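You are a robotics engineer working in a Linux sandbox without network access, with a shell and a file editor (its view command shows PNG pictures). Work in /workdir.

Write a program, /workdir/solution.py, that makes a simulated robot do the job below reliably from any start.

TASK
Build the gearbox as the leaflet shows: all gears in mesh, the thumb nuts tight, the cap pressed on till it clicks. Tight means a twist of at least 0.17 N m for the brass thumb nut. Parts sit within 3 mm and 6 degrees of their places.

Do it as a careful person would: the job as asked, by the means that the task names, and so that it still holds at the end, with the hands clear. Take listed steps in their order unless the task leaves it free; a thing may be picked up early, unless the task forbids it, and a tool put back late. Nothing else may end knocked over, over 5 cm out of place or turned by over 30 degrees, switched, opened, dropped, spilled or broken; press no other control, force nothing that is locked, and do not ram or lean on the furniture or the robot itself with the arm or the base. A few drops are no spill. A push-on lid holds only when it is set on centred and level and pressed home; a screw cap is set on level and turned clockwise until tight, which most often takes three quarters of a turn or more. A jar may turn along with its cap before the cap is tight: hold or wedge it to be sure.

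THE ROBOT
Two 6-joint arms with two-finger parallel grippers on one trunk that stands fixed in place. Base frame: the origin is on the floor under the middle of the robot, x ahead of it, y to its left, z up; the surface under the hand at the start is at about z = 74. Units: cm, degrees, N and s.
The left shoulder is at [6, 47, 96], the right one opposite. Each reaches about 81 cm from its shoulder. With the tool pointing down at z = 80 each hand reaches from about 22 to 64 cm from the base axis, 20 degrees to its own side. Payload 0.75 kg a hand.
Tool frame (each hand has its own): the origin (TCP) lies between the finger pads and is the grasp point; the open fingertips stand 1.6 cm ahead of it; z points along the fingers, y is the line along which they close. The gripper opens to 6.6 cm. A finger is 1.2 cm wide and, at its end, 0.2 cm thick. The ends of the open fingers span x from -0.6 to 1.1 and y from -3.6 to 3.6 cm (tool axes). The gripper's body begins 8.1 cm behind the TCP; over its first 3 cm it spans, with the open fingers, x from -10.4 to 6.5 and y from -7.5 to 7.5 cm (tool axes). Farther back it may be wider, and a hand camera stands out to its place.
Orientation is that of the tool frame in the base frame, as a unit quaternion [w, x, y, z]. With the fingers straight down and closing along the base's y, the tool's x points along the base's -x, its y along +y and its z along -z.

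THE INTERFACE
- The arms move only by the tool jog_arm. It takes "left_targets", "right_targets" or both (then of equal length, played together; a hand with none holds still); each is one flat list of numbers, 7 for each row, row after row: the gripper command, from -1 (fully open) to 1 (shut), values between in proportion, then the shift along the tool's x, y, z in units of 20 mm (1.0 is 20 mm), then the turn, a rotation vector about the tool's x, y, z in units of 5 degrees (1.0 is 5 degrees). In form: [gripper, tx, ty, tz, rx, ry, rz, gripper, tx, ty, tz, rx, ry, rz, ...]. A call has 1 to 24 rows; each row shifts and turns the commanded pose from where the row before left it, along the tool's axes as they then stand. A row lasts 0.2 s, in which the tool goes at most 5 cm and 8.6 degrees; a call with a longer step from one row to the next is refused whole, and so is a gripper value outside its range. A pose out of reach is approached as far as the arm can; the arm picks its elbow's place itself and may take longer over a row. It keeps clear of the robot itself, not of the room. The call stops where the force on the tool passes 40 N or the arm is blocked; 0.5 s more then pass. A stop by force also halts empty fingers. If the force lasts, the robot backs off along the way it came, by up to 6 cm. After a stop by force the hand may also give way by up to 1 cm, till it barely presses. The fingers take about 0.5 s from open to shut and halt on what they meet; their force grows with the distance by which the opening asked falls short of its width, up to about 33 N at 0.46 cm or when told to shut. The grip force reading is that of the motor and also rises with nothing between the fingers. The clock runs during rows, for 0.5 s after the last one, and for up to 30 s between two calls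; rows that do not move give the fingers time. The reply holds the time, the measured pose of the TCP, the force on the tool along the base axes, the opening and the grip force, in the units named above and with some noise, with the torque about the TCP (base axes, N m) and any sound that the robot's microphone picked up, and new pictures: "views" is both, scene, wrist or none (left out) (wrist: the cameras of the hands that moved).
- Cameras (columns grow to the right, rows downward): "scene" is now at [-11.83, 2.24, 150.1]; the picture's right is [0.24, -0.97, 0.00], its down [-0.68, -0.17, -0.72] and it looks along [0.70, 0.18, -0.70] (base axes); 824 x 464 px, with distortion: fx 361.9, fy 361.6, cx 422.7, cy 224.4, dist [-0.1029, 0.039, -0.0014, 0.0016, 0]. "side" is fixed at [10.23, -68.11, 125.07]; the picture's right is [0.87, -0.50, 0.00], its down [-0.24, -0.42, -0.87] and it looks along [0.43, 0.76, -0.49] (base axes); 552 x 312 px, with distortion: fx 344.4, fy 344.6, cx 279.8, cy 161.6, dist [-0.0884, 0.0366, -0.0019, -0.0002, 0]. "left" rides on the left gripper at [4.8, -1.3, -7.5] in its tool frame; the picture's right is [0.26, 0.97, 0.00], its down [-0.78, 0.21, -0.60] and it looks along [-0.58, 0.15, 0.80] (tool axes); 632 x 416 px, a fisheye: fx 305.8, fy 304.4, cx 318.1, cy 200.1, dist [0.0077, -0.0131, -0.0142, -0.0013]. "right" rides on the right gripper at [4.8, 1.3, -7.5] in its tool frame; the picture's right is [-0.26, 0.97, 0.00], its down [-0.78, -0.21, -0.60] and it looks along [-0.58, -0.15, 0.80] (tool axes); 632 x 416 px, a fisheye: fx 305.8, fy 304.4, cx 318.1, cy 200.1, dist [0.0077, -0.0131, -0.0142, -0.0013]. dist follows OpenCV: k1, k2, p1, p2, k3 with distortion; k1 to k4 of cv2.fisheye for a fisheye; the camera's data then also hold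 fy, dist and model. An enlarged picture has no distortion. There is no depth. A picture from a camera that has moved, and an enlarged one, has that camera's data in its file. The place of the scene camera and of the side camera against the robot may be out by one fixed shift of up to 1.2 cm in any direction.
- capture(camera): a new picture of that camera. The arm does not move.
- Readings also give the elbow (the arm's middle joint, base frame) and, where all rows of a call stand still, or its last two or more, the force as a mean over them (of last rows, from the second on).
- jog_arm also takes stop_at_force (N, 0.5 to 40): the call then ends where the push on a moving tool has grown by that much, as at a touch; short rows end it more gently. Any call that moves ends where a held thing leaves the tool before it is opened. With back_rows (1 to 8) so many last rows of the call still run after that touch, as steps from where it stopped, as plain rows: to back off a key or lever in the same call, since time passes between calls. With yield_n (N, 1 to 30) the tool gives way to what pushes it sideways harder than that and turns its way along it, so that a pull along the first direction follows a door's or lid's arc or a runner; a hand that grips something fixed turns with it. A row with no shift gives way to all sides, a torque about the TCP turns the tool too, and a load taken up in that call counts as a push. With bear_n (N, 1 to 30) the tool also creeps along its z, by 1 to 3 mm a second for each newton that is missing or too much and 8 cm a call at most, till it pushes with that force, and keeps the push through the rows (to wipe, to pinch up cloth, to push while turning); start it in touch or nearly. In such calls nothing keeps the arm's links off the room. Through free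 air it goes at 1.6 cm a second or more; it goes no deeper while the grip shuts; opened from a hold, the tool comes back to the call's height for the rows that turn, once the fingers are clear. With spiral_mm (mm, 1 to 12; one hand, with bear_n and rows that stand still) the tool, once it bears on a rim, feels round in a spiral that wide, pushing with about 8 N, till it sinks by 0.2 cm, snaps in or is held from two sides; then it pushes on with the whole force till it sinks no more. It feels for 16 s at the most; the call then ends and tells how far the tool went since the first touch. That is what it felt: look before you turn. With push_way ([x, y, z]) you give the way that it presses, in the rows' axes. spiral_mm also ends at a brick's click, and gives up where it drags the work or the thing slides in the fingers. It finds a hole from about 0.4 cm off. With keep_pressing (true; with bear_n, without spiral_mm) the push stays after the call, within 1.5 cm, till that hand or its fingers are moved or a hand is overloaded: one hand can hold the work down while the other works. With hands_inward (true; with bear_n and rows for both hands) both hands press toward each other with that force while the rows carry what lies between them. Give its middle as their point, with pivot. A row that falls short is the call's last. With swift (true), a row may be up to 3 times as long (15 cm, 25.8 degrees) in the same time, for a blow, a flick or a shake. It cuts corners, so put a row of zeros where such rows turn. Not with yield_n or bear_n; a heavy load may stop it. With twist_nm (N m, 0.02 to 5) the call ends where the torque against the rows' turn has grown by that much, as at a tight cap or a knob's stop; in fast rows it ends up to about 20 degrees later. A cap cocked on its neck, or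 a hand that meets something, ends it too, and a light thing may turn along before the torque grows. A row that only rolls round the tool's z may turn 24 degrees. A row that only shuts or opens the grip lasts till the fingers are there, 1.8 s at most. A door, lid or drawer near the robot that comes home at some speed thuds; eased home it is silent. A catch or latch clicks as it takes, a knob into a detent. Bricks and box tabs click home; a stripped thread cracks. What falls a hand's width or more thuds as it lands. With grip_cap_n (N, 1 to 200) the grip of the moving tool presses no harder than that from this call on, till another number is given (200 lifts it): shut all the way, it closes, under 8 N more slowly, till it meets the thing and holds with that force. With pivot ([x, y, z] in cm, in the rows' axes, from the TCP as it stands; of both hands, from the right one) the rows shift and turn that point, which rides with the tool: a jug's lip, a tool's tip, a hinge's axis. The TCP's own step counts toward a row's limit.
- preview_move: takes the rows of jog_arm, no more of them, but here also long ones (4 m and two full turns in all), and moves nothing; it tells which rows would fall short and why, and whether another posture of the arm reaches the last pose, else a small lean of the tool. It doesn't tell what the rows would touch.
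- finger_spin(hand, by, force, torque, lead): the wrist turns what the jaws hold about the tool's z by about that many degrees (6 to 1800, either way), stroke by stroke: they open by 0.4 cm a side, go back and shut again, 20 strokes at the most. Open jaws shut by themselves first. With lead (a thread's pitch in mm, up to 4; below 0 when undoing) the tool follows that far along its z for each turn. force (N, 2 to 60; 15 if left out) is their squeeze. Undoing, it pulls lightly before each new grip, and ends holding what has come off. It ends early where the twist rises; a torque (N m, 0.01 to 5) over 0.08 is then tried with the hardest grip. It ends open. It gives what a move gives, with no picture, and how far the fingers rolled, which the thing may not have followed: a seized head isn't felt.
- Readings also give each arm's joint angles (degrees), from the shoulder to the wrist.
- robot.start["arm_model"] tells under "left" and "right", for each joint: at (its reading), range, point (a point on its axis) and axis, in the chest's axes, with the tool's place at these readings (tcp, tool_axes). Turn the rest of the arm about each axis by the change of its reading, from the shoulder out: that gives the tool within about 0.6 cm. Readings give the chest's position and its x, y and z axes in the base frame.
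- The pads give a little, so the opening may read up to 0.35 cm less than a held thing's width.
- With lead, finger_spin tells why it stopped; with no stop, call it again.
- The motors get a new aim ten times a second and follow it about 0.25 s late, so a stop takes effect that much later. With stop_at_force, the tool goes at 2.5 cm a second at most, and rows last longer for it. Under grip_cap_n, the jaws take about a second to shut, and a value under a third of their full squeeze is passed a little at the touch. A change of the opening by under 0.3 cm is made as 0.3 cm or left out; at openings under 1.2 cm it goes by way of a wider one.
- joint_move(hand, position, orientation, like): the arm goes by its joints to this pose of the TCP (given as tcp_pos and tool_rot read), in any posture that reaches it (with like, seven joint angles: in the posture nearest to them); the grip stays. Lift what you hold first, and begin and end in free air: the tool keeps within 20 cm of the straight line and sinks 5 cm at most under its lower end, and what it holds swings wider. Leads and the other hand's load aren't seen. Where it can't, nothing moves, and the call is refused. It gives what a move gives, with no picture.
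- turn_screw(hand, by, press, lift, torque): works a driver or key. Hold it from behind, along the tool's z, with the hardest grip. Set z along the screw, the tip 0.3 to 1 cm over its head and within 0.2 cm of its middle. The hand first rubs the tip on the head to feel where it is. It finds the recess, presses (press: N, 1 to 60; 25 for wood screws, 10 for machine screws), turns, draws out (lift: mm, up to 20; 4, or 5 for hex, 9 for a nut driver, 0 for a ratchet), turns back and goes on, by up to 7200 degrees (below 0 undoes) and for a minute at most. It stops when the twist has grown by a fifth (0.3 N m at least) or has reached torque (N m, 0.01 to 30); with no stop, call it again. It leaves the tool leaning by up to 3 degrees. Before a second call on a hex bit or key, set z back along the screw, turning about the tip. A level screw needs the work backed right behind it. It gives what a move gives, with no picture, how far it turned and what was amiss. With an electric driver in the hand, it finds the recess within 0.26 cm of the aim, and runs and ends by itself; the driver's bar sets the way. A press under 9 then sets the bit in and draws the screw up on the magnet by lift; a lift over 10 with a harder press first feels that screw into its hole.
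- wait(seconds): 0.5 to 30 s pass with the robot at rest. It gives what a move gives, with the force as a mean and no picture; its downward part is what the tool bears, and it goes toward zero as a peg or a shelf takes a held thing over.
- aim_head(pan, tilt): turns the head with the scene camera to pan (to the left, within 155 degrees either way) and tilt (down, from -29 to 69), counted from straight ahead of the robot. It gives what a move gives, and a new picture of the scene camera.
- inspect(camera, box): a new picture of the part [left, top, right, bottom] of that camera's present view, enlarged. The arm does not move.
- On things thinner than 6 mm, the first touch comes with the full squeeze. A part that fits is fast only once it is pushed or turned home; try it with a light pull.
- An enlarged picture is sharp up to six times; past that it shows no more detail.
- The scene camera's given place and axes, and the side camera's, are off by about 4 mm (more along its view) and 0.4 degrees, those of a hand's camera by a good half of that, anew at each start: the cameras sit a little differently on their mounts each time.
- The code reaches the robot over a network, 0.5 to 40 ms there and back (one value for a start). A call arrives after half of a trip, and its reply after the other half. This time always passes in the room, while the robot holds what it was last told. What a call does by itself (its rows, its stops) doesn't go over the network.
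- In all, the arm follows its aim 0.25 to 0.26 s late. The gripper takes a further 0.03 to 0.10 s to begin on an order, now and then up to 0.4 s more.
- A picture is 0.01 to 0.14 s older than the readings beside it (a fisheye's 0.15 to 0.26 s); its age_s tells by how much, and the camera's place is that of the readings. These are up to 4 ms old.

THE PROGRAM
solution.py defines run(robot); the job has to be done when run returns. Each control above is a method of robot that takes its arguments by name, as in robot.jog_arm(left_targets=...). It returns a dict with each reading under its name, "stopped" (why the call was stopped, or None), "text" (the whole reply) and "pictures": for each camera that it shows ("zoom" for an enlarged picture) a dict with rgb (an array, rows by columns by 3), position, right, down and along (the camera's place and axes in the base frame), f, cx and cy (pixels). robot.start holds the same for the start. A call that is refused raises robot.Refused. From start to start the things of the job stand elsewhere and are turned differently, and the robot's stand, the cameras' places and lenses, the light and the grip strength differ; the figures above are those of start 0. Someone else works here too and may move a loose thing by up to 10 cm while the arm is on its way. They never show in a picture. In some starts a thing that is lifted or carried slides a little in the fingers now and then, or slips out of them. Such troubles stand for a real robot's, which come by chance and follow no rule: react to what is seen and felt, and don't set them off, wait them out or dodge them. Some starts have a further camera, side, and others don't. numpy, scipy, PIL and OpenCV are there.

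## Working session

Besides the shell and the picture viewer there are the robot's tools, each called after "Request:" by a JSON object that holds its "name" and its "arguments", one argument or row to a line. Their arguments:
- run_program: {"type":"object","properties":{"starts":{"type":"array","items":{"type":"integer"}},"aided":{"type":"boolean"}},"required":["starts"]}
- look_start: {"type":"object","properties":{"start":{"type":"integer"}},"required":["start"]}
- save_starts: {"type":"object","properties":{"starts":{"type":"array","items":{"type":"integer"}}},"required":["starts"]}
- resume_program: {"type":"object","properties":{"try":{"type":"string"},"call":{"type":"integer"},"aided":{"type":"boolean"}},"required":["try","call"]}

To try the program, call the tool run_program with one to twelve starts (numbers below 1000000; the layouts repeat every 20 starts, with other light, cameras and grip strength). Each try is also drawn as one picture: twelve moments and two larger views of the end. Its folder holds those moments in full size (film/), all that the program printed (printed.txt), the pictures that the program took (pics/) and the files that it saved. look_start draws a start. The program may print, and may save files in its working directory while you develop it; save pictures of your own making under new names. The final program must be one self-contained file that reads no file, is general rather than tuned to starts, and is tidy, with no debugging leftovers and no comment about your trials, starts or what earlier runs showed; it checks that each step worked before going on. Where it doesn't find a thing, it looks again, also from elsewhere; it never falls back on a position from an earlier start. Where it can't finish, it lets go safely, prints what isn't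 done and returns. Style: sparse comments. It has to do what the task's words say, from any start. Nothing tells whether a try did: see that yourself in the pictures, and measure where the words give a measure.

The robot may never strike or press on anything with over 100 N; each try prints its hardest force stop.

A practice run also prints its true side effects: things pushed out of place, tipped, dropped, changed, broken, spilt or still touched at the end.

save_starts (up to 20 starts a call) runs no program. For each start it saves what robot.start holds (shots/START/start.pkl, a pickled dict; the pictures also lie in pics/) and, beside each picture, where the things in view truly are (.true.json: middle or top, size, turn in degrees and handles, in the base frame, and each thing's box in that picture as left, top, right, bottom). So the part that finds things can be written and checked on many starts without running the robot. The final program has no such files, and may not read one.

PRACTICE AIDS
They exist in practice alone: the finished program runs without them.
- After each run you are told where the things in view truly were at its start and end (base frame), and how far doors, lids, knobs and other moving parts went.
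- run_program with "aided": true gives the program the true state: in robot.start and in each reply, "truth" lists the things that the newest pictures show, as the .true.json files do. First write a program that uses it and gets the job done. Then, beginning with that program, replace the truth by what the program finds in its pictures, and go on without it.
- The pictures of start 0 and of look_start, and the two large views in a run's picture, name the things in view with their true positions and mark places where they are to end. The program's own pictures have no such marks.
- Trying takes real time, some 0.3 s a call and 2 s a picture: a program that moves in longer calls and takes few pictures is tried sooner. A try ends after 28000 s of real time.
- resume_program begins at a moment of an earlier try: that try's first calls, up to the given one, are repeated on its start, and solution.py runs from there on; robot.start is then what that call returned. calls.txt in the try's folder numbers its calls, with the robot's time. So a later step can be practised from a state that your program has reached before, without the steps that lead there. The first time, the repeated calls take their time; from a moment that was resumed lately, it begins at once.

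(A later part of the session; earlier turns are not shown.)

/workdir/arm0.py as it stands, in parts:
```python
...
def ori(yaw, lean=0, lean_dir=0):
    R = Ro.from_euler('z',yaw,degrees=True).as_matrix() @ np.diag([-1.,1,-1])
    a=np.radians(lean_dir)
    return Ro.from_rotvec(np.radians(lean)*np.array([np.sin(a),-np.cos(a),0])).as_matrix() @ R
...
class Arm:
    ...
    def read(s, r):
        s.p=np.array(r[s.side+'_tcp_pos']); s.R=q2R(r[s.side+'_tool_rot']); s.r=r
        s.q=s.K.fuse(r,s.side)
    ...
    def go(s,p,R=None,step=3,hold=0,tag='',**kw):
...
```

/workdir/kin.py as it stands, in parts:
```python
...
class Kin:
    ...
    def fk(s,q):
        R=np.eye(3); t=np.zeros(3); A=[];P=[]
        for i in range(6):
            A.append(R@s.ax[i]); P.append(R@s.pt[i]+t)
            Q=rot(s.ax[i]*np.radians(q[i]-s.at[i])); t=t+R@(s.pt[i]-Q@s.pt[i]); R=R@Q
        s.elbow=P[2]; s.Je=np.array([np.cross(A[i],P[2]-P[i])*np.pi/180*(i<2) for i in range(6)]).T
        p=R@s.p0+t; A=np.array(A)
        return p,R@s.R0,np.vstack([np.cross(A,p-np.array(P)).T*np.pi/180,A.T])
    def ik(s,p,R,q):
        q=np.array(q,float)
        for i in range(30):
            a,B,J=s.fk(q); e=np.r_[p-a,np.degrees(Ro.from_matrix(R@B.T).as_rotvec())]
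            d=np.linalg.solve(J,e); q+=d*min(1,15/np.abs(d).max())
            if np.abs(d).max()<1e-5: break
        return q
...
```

```bash
cd /workdir; D=$(ls -d runs/* | tail -1); grep -v "^left\|^chest\|^head" $D/out.txt
```

```text
0 1 [-0.01 -0.01 -0.01  0.09  0.13  0.15  0.16  0.21  0.26  0.28  0.3   0.29] lag [ 0.41  0.31  0.18 -0.31 -0.01  0.2 ]
  rev [ 0.33  0.21  0.09  0.25 -0.12 -0.5 ]
0 -1 [-0.03 -0.04 -0.13 -0.22 -0.27 -0.38 -0.38 -0.39 -0.45 -0.49 -0.59 -0.59] lag [-0.15  0.18  0.2  -0.44  0.    0.44]
  rev [-0.57  0.14 -0.01  0.06  0.02 -0.11]
1 1 [0.1  0.12 0.13 0.12 0.43 0.59 0.62 0.63 0.76 1.   1.01 1.01] lag [ 0.12  0.37  0.29 -0.32 -0.12  0.15]
  rev [ 0.15  1.03 -0.39 -0.15  0.36  0.26]
1 -1 [-0.02 -0.03 -0.06 -0.11 -0.18 -0.22 -0.27 -0.28 -0.32 -0.39 -0.4  -0.5 ] lag [ 0.   -2.16  0.44 -0.21 -0.22 -0.04]
  rev [ 0.04 -0.63  0.38  0.12 -0.35 -0.  ]
2 1 [0.23 0.29 0.31 0.6  0.63 0.68 0.69 0.75 0.79 0.78 0.8  0.76] lag [-0.04  0.14  0.66 -0.18  0.08  0.16]
  rev [ 0.06  0.12  0.05 -0.07  0.46 -0.23]
2 -1 [-0.04 -0.05 -0.2  -0.4  -0.42 -0.46 -0.48 -0.68 -0.69 -0.95 -0.95 -0.97] lag [-0.08  0.    0.62 -0.09 -0.57  0.17]
  rev [ 0.04  0.14 -0.39 -0.07 -0.13 -0.02]
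3 1 [0.05 0.05 0.02 0.02 0.34 0.57 0.57 0.56 0.56 0.55 0.57 0.57] lag [-0.09 -0.11  0.48  0.2  -0.26  0.07]
  rev [ 0.02  0.09  0.3   0.57 -0.06  0.07]
3 -1 [ 0.01  0.01 -0.01 -0.01 -0.02 -0.03 -0.03 -0.67 -0.67 -0.67 -0.67 -0.68] lag [-0.06 -0.16  0.37 -0.34 -0.3   0.07]
  rev [-0.03  0.04  0.02 -0.68  0.09  0.01]
4 1 [0.01 0.05 0.05 0.02 0.02 0.02 0.02 0.02 0.02 0.05 0.48 0.49] lag [-0.04 -0.2   0.14 -0.2   0.16  0.31]
  rev [-0.03  0.05  0.2   0.11  0.23 -0.09]
4 -1 [-0.01 -0.01 -0.02 -0.01  0.    0.01  0.02 -0.38 -0.37 -0.4  -0.41 -0.41] lag [-0.01 -0.24  0.3  -0.24 -0.39  0.28]
  rev [-0.01  0.03 -0.09  0.04 -0.41  0.04]
before [ 44. -14.  82.] [ 43.58 -14.43  80.17]
t: 110.0
right_tcp_pos: [44.26, -13.73, 75.69]
right_tool_rot: [-0.042, -0.344, 0.938, -0.005]
right_contact_force: [0.2, 1.8, -0.1]
right_wrist_torque: [0.21, -0.3, -0.02]
right_finger_gap: 6.6
right_finger_force: 0.0
right_joint angles: [40.6, 49.3, 0.0, 71.7, 1.2, 63.8, -0.3]
right_elbow: [26.21, -29.71, 111.01]
right joints allow a turn about the tool's z of: [170.0, -170.0]
stopped in row 16 (right hand): the force on the tool changed by as much as was asked; the commanded pose now lies on the row's line, as far along as the tool got
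[ 44.06 -13.87  75.69] [40.59 49.32 71.71  1.24 64.39 -0.49] [-4.0, -2.1, -0.8] None
[ 43.94 -13.94  80.01] [40.6  45.92 69.25  1.23 72.11 -0.49] [-0.6, 0.4, -7.1] None
[ 44.42 -13.55  79.92] [40.6  45.91 69.32  1.21 70.21 -0.48] [5.8, 5.8, 0.6] None
every row is in reach
right hand would fall short: row 1 (row 1: joint 2 at its end (1 is at the shoulder); short by 22.5 cm and 0.0 degrees; no clear posture reaches the last pose from here)
t: 113.8
right_tcp_pos: [43.45, -14.66, 77.62]
right_tool_rot: [-0.026, -0.342, 0.939, -0.009]
right_contact_force: [12.5, 9.6, -5.9]
right_wrist_torque: [-0.12, 0.27, -0.06]
right_finger_gap: 6.6
right_finger_force: 0.1
right_joint angles: [40.7, 44.1, 0.0, 77.8, 0.2, 61.4, 0.6]
right_elbow: [25.1, -30.61, 113.4]
[ 43.42 -14.66  83.19] [40.83 38.62 76.19  0.01 68.49  0.9 ] [0.3, -0.4, -6.6] None
[ 43.69 -14.42  82.83] [40.83 38.6  76.95  0.03 66.21  0.9 ] [7.3, 6.9, 1.1] None
```

```bash
cd /workdir; cat > body.py <<'EOF'
def run(robot):
    L,R=Arm(robot,'left'),Arm(robot,'right')
    L.go([22,35,105],ori(0))
    f=open('out.txt','w')
    A=R
    A.go([46,-14,86],ori(40)); A.go([46,-14,82],hold=2)
    qc=A.K.ik(A.cp,A.cR,A.q); q0=A.q.copy(); qc0=qc.copy()
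    def jg(dq,**kw):
        nonlocal qc
        qc=qc+dq; p,Rr,_=A.K.fk(qc); r=A.go(p,Rr,**kw)
        J=A.K.fk(A.q)[2]
        tau=(J[:3]*180/np.pi/100).T@r['right_contact_force']+J[3:].T@r['right_wrist_torque']
        print('cmd',(qc-qc0),'q',A.q-q0,'F',r['right_contact_force'],r['right_wrist_torque'],file=f)
    e=np.eye(6)
    for i in range(20): jg(e[4]*0.06,hold=2)
    print(file=f)
    for i in range(16): jg(e[0]*0.05,hold=2)
    f.close()
EOF
cat kin.py > solution.py; grep -v "^from kin" arm0.py >> solution.py; cat body.py >> solution.py
```

```text
(no output)
```

Request:
{"name": "run_program", "arguments": {
  "starts": [3]
}}

```text
start 3: the program ran to its end; ended at 46 s after 39 calls; force stops 0; side effects: none; picture: runs/007_start3/film.png
truly, at the start (base frame, cm): gearbox base middle [51.7, 2.3, 76.9], turned -88.0 degrees; skate bearing middle [30.5, -7.6, 75.5], turned -80.0 degrees; skate bearing middle [31.5, -12.9, 75.5], turned -80.0 degrees; skate bearing middle [32.4, -18.3, 75.5], turned -80.0 degrees; skate bearing middle [33.4, -23.6, 75.5], turned -80.0 degrees; ring gear middle [52.8, 19.9, 74.6], turned -89.0 degrees; planet gear middle [40.8, 28.3, 75.1], turned 59.0 degrees; planet gear middle [57.7, 32.7, 75.1], turned -105.0 degrees; planet gear middle [33.3, 13.9, 75.1], turned 77.0 degrees; sun gear middle [34.9, 3.2, 77.6], turned 131.0 degrees; three-armed cover middle [53.5, -17.2, 75.1], turned -81.0 degrees; hand crank middle [40.0, 12.6, 75.7], turned -95.0 degrees; brass thumb nut middle [41.1, -13.8, 74.8], turned 34.0 degrees; brass thumb nut middle [40.2, -20.8, 74.8], turned 165.0 degrees; brass thumb nut middle [36.6, -28.5, 74.8], turned -178.0 degrees; shaft cap middle [40.6, -5.5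, 74.7], turned -166.0 degrees
truly, at the end (base frame, cm): gearbox base middle [51.7, 2.3, 76.9], turned -88.0 degrees; skate bearing middle [30.5, -7.6, 75.5], turned -80.0 degrees; skate bearing middle [31.5, -12.9, 75.5], turned -80.0 degrees; skate bearing middle [32.4, -18.3, 75.5], turned -80.0 degrees; skate bearing middle [33.4, -23.6, 75.5], turned -80.0 degrees; ring gear middle [52.8, 19.9, 74.6], turned -89.0 degrees; planet gear middle [40.8, 28.3, 75.1], turned 59.0 degrees; planet gear middle [57.7, 32.7, 75.1], turned -105.0 degrees; planet gear middle [33.3, 13.9, 75.1], turned 77.0 degrees; sun gear middle [34.9, 3.2, 77.6], turned 131.0 degrees; three-armed cover middle [53.5, -17.2, 75.1], turned -81.0 degrees; hand crank middle [40.0, 12.6, 75.7], turned -95.0 degrees; brass thumb nut middle [41.1, -13.8, 74.8], turned 34.0 degrees; brass thumb nut middle [40.2, -20.8, 74.8], turned 165.0 degrees; brass thumb nut middle [36.6, -28.5, 74.8], turned -178.0 degrees; shaft cap middle [40.6, -5.5, 74.7], turned -166.0 degrees
```

```bash
cd /workdir; D=$(ls -d runs/* | tail -1); sed 's/  */ /g' $D/out.txt
```

```text
cmd [0. 0. 0. 0. 0.06 0. ] q [-0.04 0.2 0.01 0.08 -0.04 -0.03] F [-2.5, -1.3, 3.6] [-0.09, 0.23, -0.04]
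cmd [0. 0. 0. 0. 0.12 0. ] q [-0.05 0.21 0.04 0.07 -0.05 -0.03] F [0.9, 1.3, 4.4] [-0.15, 0.33, -0.02]
cmd [0. 0. 0. 0. 0.18 0. ] q [-0.08 0.23 0.05 0.07 -0.08 -0.1 ] F [1.6, 1.6, 3.0] [-0.18, 0.32, -0.06]
cmd [0. 0. 0. 0. 0.24 0. ] q [-0.09 0.24 0.13 0.06 -0.17 -0.11] F [0.9, 0.7, 3.7] [-0.13, 0.26, -0.09]
cmd [0. 0. 0. 0. 0.3 0. ] q [-0.22 0.66 -0.16 0.15 0.51 -0.72] F [-8.4, -6.0, 1.3] [0.04, -0.11, -0.01]
cmd [0. 0. 0. 0. 0.36 0. ] q [-0.22 0.68 -0.16 0.15 0.52 -0.72] F [1.2, 2.3, 2.3] [-0.11, 0.08, -0.01]
cmd [0. 0. 0. 0. 0.42 0. ] q [-0.23 0.67 -0.11 0.15 0.52 -0.72] F [1.5, 1.2, 2.6] [-0.19, 0.07, 0.0]
cmd [0. 0. 0. 0. 0.48 0. ] q [-0.23 0.69 -0.08 0.15 0.5 -0.72] F [0.8, 1.1, 2.6] [-0.12, 0.05, 0.03]
cmd [0. 0. 0. 0. 0.54 0. ] q [-0.24 0.7 -0.06 0.14 0.5 -0.73] F [0.3, 1.4, 2.2] [-0.13, 0.07, -0.01]
cmd [0. 0. 0. 0. 0.6 0. ] q [-0.27 0.72 -0.07 0.18 0.51 -0.74] F [0.3, 2.0, 1.7] [-0.12, 0.05, 0.02]
cmd [0. 0. 0. 0. 0.66 0. ] q [-0.29 0.7 0.02 0.16 0.44 -0.85] F [4.4, 3.8, 1.7] [-0.23, 0.16, -0.01]
cmd [0. 0. 0. 0. 0.72 0. ] q [-0.3 0.71 0.06 0.17 0.43 -0.82] F [4.4, 3.9, 3.0] [-0.2, 0.16, 0.03]
cmd [0. 0. 0. 0. 0.78 0. ] q [-0.31 0.71 0.26 0.16 0.34 -0.82] F [4.2, 4.1, 1.8] [-0.23, 0.2, 0.0]
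cmd [0. 0. 0. 0. 0.84 0. ] q [-0.32 0.71 0.53 0.18 0.24 -0.83] F [-3.1, -1.4, 0.3] [0.1, -0.11, -0.03]
cmd [0. 0. 0. 0. 0.9 0. ] q [-0.33 0.74 0.47 0.17 0.3 -0.83] F [-1.8, -1.3, 0.2] [0.12, -0.11, 0.02]
cmd [0. 0. 0. 0. 0.96 0. ] q [-0.33 0.74 0.47 0.17 0.31 -0.83] F [-0.6, -1.8, -0.1] [0.1, -0.12, -0.01]
cmd [0. 0. 0. 0. 1.02 0. ] q [-0.33 0.74 0.47 0.17 0.31 -0.83] F [-2.3, -0.5, 0.3] [0.13, -0.09, -0.01]
cmd [0. 0. 0. 0. 1.08 0. ] q [-0.34 0.75 0.17 0.25 1.04 -0.9 ] F [-10.3, -8.2, 0.3] [0.14, -0.29, 0.0]
cmd [0. 0. 0. 0. 1.14 0. ] q [-0.34 0.75 0.12 0.24 1.06 -0.9 ] F [-10.7, -7.2, 0.1] [0.11, -0.27, 0.02]
cmd [0. 0. 0. 0. 1.2 0. ] q [-0.35 0.76 0.08 0.23 1.09 -0.91] F [-4.3, -2.3, 0.8] [0.01, -0.09, 0.0]

cmd [0.05 0. 0. 0. 1.2 0. ] q [-0.36 0.77 0.08 0.23 1.08 -0.91] F [-3.3, -1.3, 0.9] [0.0, -0.1, 0.0]
cmd [0.1 0. 0. 0. 1.2 0. ] q [-0.36 0.77 0.07 0.22 1.08 -0.91] F [-6.6, -5.5, 0.0] [0.04, -0.18, 0.01]
cmd [0.15 0. 0. 0. 1.2 0. ] q [-0.36 0.77 0.05 0.22 1.07 -0.91] F [-5.4, -4.6, -0.2] [0.04, -0.17, 0.05]
cmd [0.2 0. 0. 0. 1.2 0. ] q [-0.36 0.77 0.05 0.22 1.07 -0.91] F [-1.2, -1.4, 0.9] [-0.04, -0.03, -0.01]
cmd [0.25 0. 0. 0. 1.2 0. ] q [-0.36 0.77 0.06 0.23 1.07 -0.91] F [-1.3, 0.0, 0.7] [-0.02, -0.04, -0.01]
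cmd [0.3 0. 0. 0. 1.2 0. ] q [-0.36 0.78 0.07 0.23 1.06 -0.91] F [-3.3, -4.3, 0.9] [-0.02, -0.08, 0.04]
cmd [0.35 0. 0. 0. 1.2 0. ] q [-0.36 0.84 0. 0.3 1.12 -0.92] F [3.0, 2.8, 1.3] [-0.13, 0.09, 0.05]
cmd [0.4 0. 0. 0. 1.2 0. ] q [-0.35 0.85 0.03 0.31 1.11 -0.92] F [1.8, 1.7, 1.4] [-0.16, 0.06, 0.03]
cmd [0.45 0. 0. 0. 1.2 0. ] q [-0.35 0.87 0.06 0.31 1.13 -0.92] F [1.3, 1.0, 0.9] [-0.11, 0.04, 0.02]
cmd [0.5 0. 0. 0. 1.2 0. ] q [-0.25 0.91 0.01 0.3 1.14 -0.88] F [1.4, -0.8, 0.9] [-0.06, -0.04, 0.04]
cmd [0.55 0. 0. 0. 1.2 0. ] q [-0.23 0.92 0.01 0.29 1.13 -1.03] F [-3.7, -3.3, -0.1] [0.15, -0.15, -0.03]
cmd [0.6 0. 0. 0. 1.2 0. ] q [-0.16 0.92 0.01 0.31 1.14 -1.05] F [-3.4, -3.6, -0.6] [0.15, -0.15, -0.03]
cmd [0.65 0. 0. 0. 1.2 0. ] q [-0.16 0.92 -0. 0.31 1.13 -1.04] F [-2.9, -3.8, 0.8] [0.15, -0.17, 0.0]
cmd [0.7 0. 0. 0. 1.2 0. ] q [ 0.01 0.92 0.03 0.27 1.11 -1.01] F [-2.2, -3.9, 0.7] [0.15, -0.12, -0.02]
cmd [0.75 0. 0. 0. 1.2 0. ] q [ 0.1 0.94 -0.06 0.31 1.11 -1. ] F [-3.7, -3.2, -0.2] [0.14, -0.18, -0.03]
cmd [0.8 0. 0. 0. 1.2 0. ] q [ 0.1 0.94 -0.06 0.31 1.11 -1. ] F [-2.7, -3.6, 0.0] [0.16, -0.18, 0.02]
```

```bash
cd /workdir; cat > body.py <<'EOF'
def run(robot):
    L,R=Arm(robot,'left'),Arm(robot,'right')
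    L.go([22,35,105],ori(0))
    f=open('out.txt','w')
    A=R; A.g=1
    A.go([46,-10,86],ori(42)); A.go([45,-9,82],hold=2)
    qc=A.K.ik(A.cp,A.cR,A.q)
    e=np.eye(6)
    def jg(dq,kick=1.5,n=1,hold=0):
        nonlocal qc
        rows=[]
        for q in [qc+dq*(i+1)/n for i in range(n-1)]+[qc+dq+e[5]*kick,qc+dq]+[qc+dq]*hold:
            p,Rr,_=A.K.fk(q)
            rows+=[A.g,*(A.cR.T@(p-A.cp)/2),*(np.degrees(Ro.from_matrix(A.cR.T@Rr).as_rotvec())/5)]; A.cp,A.cR=p,Rr
        qc=qc+dq
        r=robot.jog_arm(right_targets=[float(x) for x in rows],views='none'); A.read(r); return r
    for j,band in ((0,.4),(1,2.3),(2,1.0),(3,.5),(4,.5)):
        jg(e[j]*(band+.5)); 
        for sg in (1,-1):
            row=[];q0=A.q.copy()
            for i in range(10):
                jg(e[j]*0.06*sg); row.append(A.q[j]-q0[j])
            print(j,sg,np.array(row),'lag',(qc-A.q),file=f)
            jg(-e[j]*band*sg); print('  rev',A.q-q0,file=f)
    A.go([45,-9,80],ori(42)); A.go([45,-9,75.2],step=.5,hold=2); qc=A.K.ik(A.cp,A.cR,A.q)
    for dq in [e[1]*.5]*3+[e[1]*1+e[2]*.35]*3+[e[2]*.4]*2+[-e[2]*.4]*4+[e[2]*.8]+[e[4]*.6]*2+[-e[4]*.6]*4:
        r=jg(dq,hold=2); F=np.array(r['right_contact_force']); print('lag',qc-A.q,'p',A.p,'Fr,Fz %.1f %.1f'%(F@[.715,.698,0],F[2]),r['right_wrist_torque'],r['stopped'],file=f)
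    A.go([45,-9,85],ori(42))
    f.close()
EOF
cat kin.py > solution.py; grep -v "^from kin" arm0.py >> solution.py; cat body.py >> solution.py
```

```text
(no output)
```

Request:
{"name": "run_program", "arguments": {
  "starts": [2]
}}

```text
start 2: the program ran to its end; ended at 142 s after 140 calls; force stops 1, the hardest at 41 N; side effects: none; picture: runs/008_start2/film.png
truly, at the start (base frame, cm): gearbox base middle [50.5, 3.9, 76.9], turned -90.0 degrees; skate bearing middle [29.7, -7.0, 75.5], turned -91.0 degrees; skate bearing middle [29.7, -12.4, 75.5], turned -91.0 degrees; skate bearing middle [29.6, -17.8, 75.5], turned -91.0 degrees; skate bearing middle [29.5, -23.2, 75.5], turned -91.0 degrees; ring gear middle [52.6, 22.8, 74.6], turned -77.0 degrees; planet gear middle [35.9, 27.5, 75.1], turned -89.0 degrees; planet gear middle [31.9, 13.0, 75.1], turned -108.0 degrees; planet gear middle [37.6, 5.2, 75.1], turned -151.0 degrees; sun gear middle [39.5, 20.3, 77.6], turned -107.0 degrees; three-armed cover middle [49.5, -16.6, 75.1], turned 175.0 degrees; hand crank middle [38.8, -3.1, 75.7], turned -74.0 degrees; brass thumb nut middle [39.7, -11.6, 74.8], turned -21.0 degrees; brass thumb nut middle [60.7, -23.6, 74.8], turned 109.0 degrees; brass thumb nut middle [38.2, -23.0, 74.8], turned -137.0 degrees; shaft cap middle [61.5, -15.1, 74.7], turned 53.0 degrees
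truly, at the end (base frame, cm): gearbox base middle [50.5, 3.9, 76.9], turned -90.0 degrees; skate bearing middle [29.7, -7.0, 75.5], turned -91.0 degrees; skate bearing middle [29.7, -12.4, 75.5], turned -91.0 degrees; skate bearing middle [29.6, -17.8, 75.5], turned -91.0 degrees; skate bearing middle [29.5, -23.2, 75.5], turned -91.0 degrees; ring gear middle [52.6, 22.8, 74.6], turned -77.0 degrees; planet gear middle [35.9, 27.5, 75.1], turned -89.0 degrees; planet gear middle [31.9, 13.0, 75.1], turned -108.0 degrees; planet gear middle [37.6, 5.2, 75.1], turned -151.0 degrees; sun gear middle [39.5, 20.3, 77.6], turned -107.0 degrees; three-armed cover middle [49.5, -16.6, 75.1], turned 175.0 degrees; hand crank middle [38.8, -3.1, 75.7], turned -74.0 degrees; brass thumb nut middle [39.7, -11.6, 74.8], turned -21.0 degrees; brass thumb nut middle [60.7, -23.6, 74.8], turned 109.0 degrees; brass thumb nut middle [38.2, -23.0, 74.8], turned -137.0 degrees; shaft cap middle [61.5, -15.1, 74.7], turned 53.0 degrees
```

```bash
cd /workdir; D=$(ls -d runs/* | tail -1); sed 's/  */ /g' $D/out.txt
```

```text
0 1 [0.06 0.12 0.21 0.25 0.37 0.38 0.42 0.49 0.55 0.63] lag [ 0.08 0.04 0.29 -0.13 -0.18 -0.19]
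 rev [ 0.56 0.31 -0.01 -0.03 0.36 -0.18]
0 -1 [-0.01 -0.14 -0.28 -0.31 -0.44 -0.45 -0.55 -0.61 -0.61 -0.7 ] lag [-0.15 -0.01 0.3 -0.09 -0.06 -0.18]
 rev [-0.54 0.05 0.19 0.07 -0.46 0.25]
1 1 [0.02 0.02 0.52 0.6 0.62 0.65 0.71 0.81 0.85 0.9 ] lag [-0. 0.18 0.48 -0.26 -0.41 -0.31]
 rev [ 0.06 0.81 -0.16 -0.05 0.13 -0.03]
1 -1 [-0.11 -0.38 -0.41 -0.44 -0.46 -0.78 -0.8 -0.81 -0.84 -0.86] lag [-0.01 -1.78 0.34 -0.2 -0.33 -0.16]
 rev [-0.01 -0.85 0.1 0.12 0.09 -0.18]
2 1 [0.11 0.13 0.16 0.18 0.2 0.2 0.25 0.54 0.41 0.46] lag [-0. 0.33 0.23 -0.22 0.16 0.02]
 rev [ 0.01 0.2 -0.28 -0.04 0.19 -0.05]
2 -1 [-0.12 -0.16 -0.16 -0.18 -0.39 -0.44 -0.43 -0.73 -0.72 -0.74] lag [-0.07 0.1 0.11 -0.1 0.15 0.02]
 rev [ 0.03 0.23 -0.54 -0.04 0.09 0.4 ]
3 1 [0.24 0.49 0.4 0.6 0.77 0.71 0.78 0.81 0.82 0.81] lag [-0.08 0.02 0.14 -0.1 -0.02 -0.2 ]
 rev [-0.02 0.05 0.41 0.48 -0.26 -0.1 ]
3 -1 [-0.11 -0.12 -0.4 -0.2 -0.4 -0.35 -0.36 -0.42 -0.58 -0.58] lag [-0.02 -0.03 0.07 -0.29 -0.21 -0.17]
 rev [-0.03 0.1 -0.05 -0.36 0.14 -0.11]
4 1 [0.37 0.46 0.64 0.65 0.61 0.61 0.74 0.95 1.04 1.03] lag [-0.03 -0.14 0.19 -0.21 -0.13 -0.16]
 rev [ 0. 0.09 -0.01 -0.09 0.85 0.28]
4 -1 [-0.12 -0.13 -0.33 -0.43 -0.44 -0.44 -0.44 -0.44 -0.65 -0.62] lag [-0.01 -0.2 0.37 -0.3 -0.42 -0.03]
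 rev [-0.01 0.05 -0.16 0.09 -0.11 -0.24]
lag [-0.21 0.62 0.59 -0.3 -0.34 -0.27] p [44.99 -8.59 75.59] Fr,Fz -12.7 5.8 [0.32, -0.19, -0.07] None
lag [-0.21 1.12 0.6 -0.32 -0.35 -0.16] p [44.99 -8.58 75.59] Fr,Fz -4.1 10.5 [-0.1, 0.07, -0.03] None
lag [-0.21 1.58 0.68 -0.31 -0.42 -0.16] p [45. -8.58 75.58] Fr,Fz -7.6 13.5 [0.09, -0.14, -0.08] None
lag [-0.2 2.49 1.17 -0.34 -0.53 -0.52] p [45. -8.58 75.57] Fr,Fz -10.3 20.3 [0.26, -0.15, -0.12] None
lag [-0.15 3.49 1.49 -0.47 -0.46 -0.27] p [45.01 -8.58 75.56] Fr,Fz 5.9 29.7 [-0.18, 0.19, -0.1] None
lag [-0.14 4.54 1.77 -0.51 -0.42 -0.3 ] p [45.01 -8.58 75.56] Fr,Fz 4.2 35.5 [-0.07, 0.09, -0.16] None
lag [-0.15 4.62 2.13 -0.7 -0.45 -0.21] p [44.95 -8.55 75.63] Fr,Fz -6.1 -0.6 [0.25, -0.19, -0.09] stopped in row 4 (right hand): the force on the tool passed its limit at 41 N (the readings are from after the stop); the commanded pose is now the measured one
lag [-0.15 4.62 2.48 -0.63 -0.39 -0.49] p [44.95 -8.57 75.61] Fr,Fz 2.7 2.4 [0.23, -0.08, -0.06] None
lag [-0.16 4.62 2.09 -0.63 -0.39 -0.49] p [44.95 -8.56 75.62] Fr,Fz -6.9 0.2 [0.18, -0.18, 0.01] None
lag [-0.15 4.62 1.71 -0.53 -0.19 -0.3 ] p [45.04 -8.53 75.63] Fr,Fz 3.9 -0.4 [-0.24, 0.13, 0.02] None
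lag [-0.14 4.59 1.9 -0.51 -0.28 -0.41] p [45.27 -8.32 75.87] Fr,Fz -12.3 -0.3 [0.1, -0.23, 0.01] None
lag [-0.14 4.6 1.53 -0.51 -0.22 -0.51] p [45.3 -8.3 75.9] Fr,Fz -7.2 1.0 [-0.14, 0.04, 0.06] None
lag [-0.17 4.59 1.81 -0.5 -0.14 -0.26] p [45.09 -8.47 75.64] Fr,Fz -5.9 0.3 [0.16, -0.26, 0.02] None
lag [-0.14 4.62 1.81 -0.49 -0.47 -0.47] p [44.88 -8.72 75.67] Fr,Fz -12.7 1.3 [0.21, -0.21, -0.03] None
lag [-0.14 4.61 1.84 -0.49 0.03 -0.31] p [44.87 -8.72 75.68] Fr,Fz 1.7 -1.2 [0.1, -0.13, 0.01] None
lag [-0.14 4.62 1.81 -0.55 -0.17 -0.3 ] p [44.94 -8.63 75.67] Fr,Fz -0.6 0.3 [-0.14, 0.05, -0.02] None
lag [-0.16 4.62 1.8 -0.52 -0.11 -0.41] p [45.09 -8.47 75.67] Fr,Fz 9.2 -0.4 [-0.27, 0.16, -0.02] None
lag [-0.14 4.61 1.83 -0.51 -0.54 -0.3 ] p [45.17 -8.43 75.67] Fr,Fz -6.4 0.0 [-0.14, 0.01, 0.02] None
lag [-0.15 4.6 1.84 -0.37 -0.44 -0.27] p [45.37 -8.28 75.67] Fr,Fz 1.3 0.0 [-0.26, 0.15, -0.01] None
```

```bash
cd /workdir; ls; cat src/a_geom.py; cat src/c_view.py
```

```text
arm0.py
body.py
dev.py
kin.py
mont.py
pics
runs
shapes_p.py
shots
solution.py
src
start0
t1.py
t2.py
t3.py
t4.py
v
"""Builds the planetary gearbox: bearings, ring, planets, sun, cover, thumb nuts, crank, cap.

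Units are cm, degrees and N. A pose is a 4 x 4 matrix; a part's origin is the middle of its foot.
"""
import cv2
import numpy as np
from scipy.spatial.transform import Rotation

X, Y, Z = np.eye(3)


def rot(v):
    return cv2.Rodrigues(np.radians(np.asarray(v, float)))[0]


def rotvec(R):
    return np.degrees(Rotation.from_matrix(R[:3, :3]).as_rotvec())


def pose(p=(0, 0, 0), R=None, yaw=0.0):
    T = np.eye(4)
    T[:3, :3] = rot(Z * yaw) if R is None else R
    T[:3, 3] = p
    return T


def inv(T):
    return pose(-T[:3, :3].T @ T[:3, 3], T[:3, :3].T)


def apply(T, P):
    return np.asarray(P, float) @ T[:3, :3].T + T[:3, 3]


def nudge(d):
    return pose(d[:3], rot(d[3:]))


def offset(T):
    return np.r_[T[:3, 3], rotvec(T)]


def yaw_of(T):
    return np.degrees(np.arctan2(T[1, 0] - T[0, 1], T[0, 0] + T[1, 1]))


def tilt_of(T):
    return np.degrees(np.arccos(np.clip(T[2, 2], -1, 1)))


def wrap(a, period=360.0):
    return (a + period / 2) % period - period / 2


def heading(a):
    return np.array([np.cos(np.radians(a)), np.sin(np.radians(a)), 0.0])


def bearing_of(v):
    return np.degrees(np.arctan2(v[1], v[0]))


def norm(v):
    return float(np.linalg.norm(v))


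def polar(r, a):
    a = np.radians(a)
    return np.stack([r * np.cos(a), r * np.sin(a)], -1)


def circle(r, centre=(0, 0), n=36):
    return polar(r, np.arange(n) * 360 / n) + centre[:2]


def box(x0, x1, y0, y1):
    return np.array([[x0, y0], [x1, y0], [x1, y1], [x0, y1]], float)


def repeated(points, n):
    return np.vstack([np.asarray(points, float) @ rot(Z * 360 * k / n)[:2, :2].T for k in range(n)])


def mirrored(half):
    """An outline's half at y <= 0, followed by its mirror image."""
    half = np.asarray(half, float)
    return np.vstack([half, half[::-1] * [1, -1]])


class Layer:
    """Outlines (the first is the outer one) drawn out from z0 to z1.

    `edges` names those that show in pictures: top, bottom, sides."""
    CELL = 0.025

    def __init__(self, z0, z1, edges, *outlines):
        self.z0, self.z1, self.edges, self.outlines = z0, z1, edges, outlines
        self.corner = outlines[0].min(0) - 4 * self.CELL
        w, h = ((outlines[0].max(0) - self.corner) / self.CELL + 5).astype(int)
        grid = np.zeros((h, w), np.uint8)
        cv2.fillPoly(grid, [np.int32((o - self.corner) / self.CELL * 16) for o in outlines], 1, shift=4)
        self.grid = cv2.erode(grid, np.ones((3, 3), np.uint8)) > 0

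    def hides(self, P, eye):
        d = eye - P
        dz = np.where(np.abs(d[:, 2]) < 1e-6, 1e-6, d[:, 2])
        a, b = (self.z0 + 0.015 - P[:, 2]) / dz, (self.z1 - 0.015 - P[:, 2]) / dz
        lo, hi = np.maximum(np.minimum(a, b), 0), np.minimum(np.maximum(a, b), 1)
        hidden = np.zeros(len(P), bool)
        k = np.nonzero(hi > lo)[0]
        t = lo[k, None] + (hi - lo)[k, None] * np.linspace(0, 1, 14)
        cell = np.rint((P[k, None, :2] + t[..., None] * d[k, None, :2] - self.corner) / self.CELL).astype(int)
        h, w = self.grid.shape
        hidden[k] = self.grid[cell[..., 1].clip(0, h - 1), cell[..., 0].clip(0, w - 1)].any(1)
        return hidden


class Shape:
    """A rigid thing made of layers, with points and tangents along its edges."""

    def __init__(self, step, *layers):
        self.step, self.layers = step, layers
        self.height = max(layer.z1 for layer in layers)
        self.radius = max(np.hypot(*layer.outlines[0].T).max() for layer in layers)
        points, tangents = [np.zeros((0, 3))], [np.zeros((0, 3))]
        for layer in layers:
            for outline in layer.outlines:
                d = np.roll(outline, -1, 0) - outline
                length = np.hypot(*d.T)
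                n = np.maximum(1, np.rint(length / step)).astype(int)
                i = np.repeat(np.arange(len(outline)), n)
                share = (np.arange(len(i)) - np.repeat(np.cumsum(n) - n, n) + 0.5) / n[i]
                for letter, z in (('t', layer.z1), ('b', layer.z0)):
                    if letter in layer.edges:
                        points.append(np.c_[outline[i] + share[:, None] * d[i], np.full(len(i), z)])
                        tangents.append(np.c_[d[i] / length[i, None], np.zeros(len(i))])
        self.points, self.tangents = np.vstack(points), np.vstack(tangents)

    def edges(self, eye):
        points, tangents = [self.points], [self.tangents]
        for layer in self.layers:
            if 's' in layer.edges:
                outline = layer.outlines[0]
                d, e = np.roll(outline, -1, 0) - outline, eye[:2] - outline
                facing = d[:, 0] * e[:, 1] - d[:, 1] * e[:, 0] < 0
                n = max(2, int((layer.z1 - layer.z0) / self.step))
                z = layer.z0 + (layer.z1 - layer.z0) * (np.arange(n) + 0.5) / n
                for corner in outline[facing != np.roll(facing, 1)]:
                    points.append(np.c_[np.tile(corner, (n, 1)), z])
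                    tangents.append(np.tile(Z, (n, 1)))
        return np.vstack(points), np.vstack(tangents)

    def hides(self, P, eye):
        hidden = np.zeros(len(P), bool)
        for layer in self.layers:
            hidden |= layer.hides(P, eye)
        return hidden


class View:
    """An enlarged (pinhole) picture and the pose of its camera."""

    def __init__(self, picture):
        self.rgb = picture['rgb']
        self.f, self.centre = picture['f'], np.array([picture['cx'], picture['cy']])
        axes = np.column_stack([picture['right'], picture['down'], picture['along']])
        self.T = pose(picture['position'], Rotation.from_matrix(axes).as_matrix())
        self.size = np.array(self.rgb.shape[1::-1])
        self.image = cv2.GaussianBlur(np.float32(self.rgb / 255.0) ** 0.75 * 255, (0, 0), 0.8)
        self.masked = np.zeros(self.rgb.shape[:2], np.uint8)

    def project(self, P):
        Q = apply(inv(self.T), P)
        return self.centre + self.f * Q[..., :2] / np.maximum(Q[..., 2:], 0.5)

    def on_level(self, uv, z):
        ray = self.T[:3, :3] @ np.r_[(np.asarray(uv) - self.centre) / self.f, 1]
        return self.T[:3, 3] + ray * (z - self.T[2, 3]) / ray[2]

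    def shows(self, uv, margin=4):
        ok = ((uv > margin) & (uv < self.size - 1 - margin)).all(1)
        cell = np.rint(uv[ok]).astype(int)
        ok[ok] = self.masked[cell[:, 1], cell[:, 0]] == 0
        return ok

    def visible(self, parts, T, others=()):
        """Edge points and tangents, in the frame T, of `parts` (shape, pose in T) that the camera sees."""
        eye = apply(inv(T), self.T[:3, 3])
        found = []
        for shape, S in parts:
            P, D = shape.edges(apply(inv(S), eye))
            found.append(np.c_[apply(S, P), D @ S[:3, :3].T])
        found = np.vstack(found)
        found = found[self.shows(self.project(apply(T, found[:, :3])))]
        for shape, S in list(parts) + [(shape, inv(T) @ W) for shape, W in others]:
            found = found[~shape.hides(apply(inv(S), found[:, :3]), apply(inv(S), eye))]
        return found[:, :3], found[:, 3:]

    def normals(self, P, D, T):
        uv = self.project(apply(T, P))
        d = self.project(apply(T, P + 0.01 * D)) - uv
        return uv, d[:, ::-1] * [1, -1] / (np.hypot(*d.T)[:, None] + 1e-9)

    def profiles(self, uv, normal, reach):
        """Colour contrast across each edge point, from -reach to reach pixels."""
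        line = uv[:, None] + np.arange(-reach - 1, reach + 2)[None, :, None] * normal[:, None]
        along = (normal[:, ::-1] * [1, -1])[:, None]
        colour = sum(cv2.remap(self.image, np.float32(line + k * along), None, cv2.INTER_LINEAR,
                               borderMode=cv2.BORDER_REPLICATE) for k in (-1.5, 0, 1.5)) / 3
        return np.linalg.norm(colour[:, 2:] - colour[:, :-2], axis=2) / 2

    def nearest_edges(self, uv, normal, reach):
        g = self.profiles(uv, normal, reach + 1)
        left, mid, right = g[:, :-2], g[:, 1:-1], g[:, 2:]
        place = np.arange(-reach, reach + 1) + ((left - right) / np.minimum(2 * (left - 2 * mid + right), -1e-6)).clip(-1, 1)
        strength = (mid >= left) * (mid > right) * mid ** 2 / (mid ** 2 + 6 ** 2)
        best = np.argmax(strength * np.exp(-(place / reach) ** 2 * 1.5), 1)
        rows = np.arange(len(uv))
        return place[rows, best], strength[rows, best]

    def edge_maps(self, blur):
        """For eight directions, how near each pixel is to a sharp edge facing that way."""
        gx, gy = cv2.Sobel(self.image, -1, 1, 0) / 8, cv2.Sobel(self.image, -1, 0, 1) / 8
        xx, xy, yy = (gx * gx).sum(2), (gx * gy).sum(2), (gy * gy).sum(2)
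        power, angle = xx + yy, np.arctan2(2 * xy, xx - yy)
        strength = power / (power + 7 ** 2) * (self.masked == 0)
        maps = []
        for k in range(8):
            m = np.float32(strength * np.maximum(np.cos(angle - k * np.pi / 4), 0) ** 2)
            m = cv2.dilate(m, np.ones((blur, blur), np.uint8))
            maps.append(cv2.GaussianBlur(m, (0, 0), blur / 2) - 0.5 * cv2.blur(m, (6 * blur + 1, 6 * blur + 1)))
        return np.array(maps)

    def search(self, parts, guesses, reach, others=(), level=False, keep=3):
        """The best poses found by sliding each guess up to `reach` cm across the picture."""
        scale = self.f / norm(guesses[0][:3, 3] - self.T[:3, 3])
        stride = int(np.clip(round(reach * scale / 18), 2, 4))
        maps = self.edge_maps(stride + 1 | 1)
        span = int(reach * scale / stride + 1)
        pad = span * stride + 2
        maps = np.pad(maps, ((0, 0), (pad, pad), (pad, pad)))
        ranked = []
        for T in guesses:
            P, D = self.visible(parts, T, others)
            if len(P) < 12:
                continue
            uv, normal = self.normals(P, D, T)
            facing = np.rint(np.arctan2(normal[:, 1], normal[:, 0]) / np.pi * 8).astype(int) % 8
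            score = np.zeros((2 * span + 1, 2 * span + 1), np.float32)
            for k, (u, v) in zip(facing, np.rint(uv).astype(int) + 2):
                score += maps[k, v:v + 2 * span * stride + 1:stride, u:u + 2 * span * stride + 1:stride]
            score /= len(P) + 10
            middle = apply(T, P.mean(0))
            for _ in range(2):
                v, u = np.unravel_index(score.argmax(), score.shape)
                shift = (np.array([u, v]) - span) * stride
                if level:
                    move = self.on_level(self.project(middle) + shift, middle[2]) - middle
                else:
                    move = self.T[:3, :2] @ shift * apply(inv(self.T), middle)[2] / self.f
                ranked.append((score[v, u], pose(move) @ T))
                score[max(v - 2, 0):v + 3, max(u - 2, 0):u + 3] = -1
        return [T for _, T in sorted(ranked, key=lambda item: -item[0])[:keep]]

    def refine(self, parts, T, sigma, others=(), prior=None, reaches=(9, 6, 4, 3, 2)):
        """Fits the edges to the picture, held to `prior` by `sigma`. Gives the pose and the share of edges found."""
        prior = T if prior is None else prior
        stiffness = np.diag(1 / np.asarray(sigma, float) ** 2)
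        for i, reach in enumerate(reaches):
            if i % 2 == 0:
                P, D = self.visible(parts, T, others)
            if len(P) < 12:
                return T, 0.0
            uv, normal = self.normals(P, D, T)
            miss, strength = self.nearest_edges(uv, normal, reach)
            J = np.column_stack([((self.project(apply(T @ nudge(e), P)) - uv) * normal).sum(1) * 1e3
                                 for e in np.eye(6) * 1e-3])
            away, step = offset(inv(prior) @ T), np.zeros(6)
            for _ in range(4):
                w = strength / (1 + ((miss - J @ step) / (0.25 * reach)) ** 2) ** 2 * 40 / max(len(P), 120)
                step = np.linalg.solve(J.T @ (J * w[:, None]) + stiffness, J.T @ (w * miss) - stiffness @ away)
            T = T @ nudge(step)
        return T, float(np.sum(strength * np.exp(-(miss - J @ step) ** 2 / 1.5)) / (len(P) + 5))

    def locate(self, parts, guesses, reach, sigma, others=(), level=False, keep=3):
        fits = [self.refine(parts, T, sigma, others) for T in self.search(parts, guesses, reach, others, level, keep)]
        return max(fits, key=lambda fit: fit[1], default=(guesses[0], 0.0))
```

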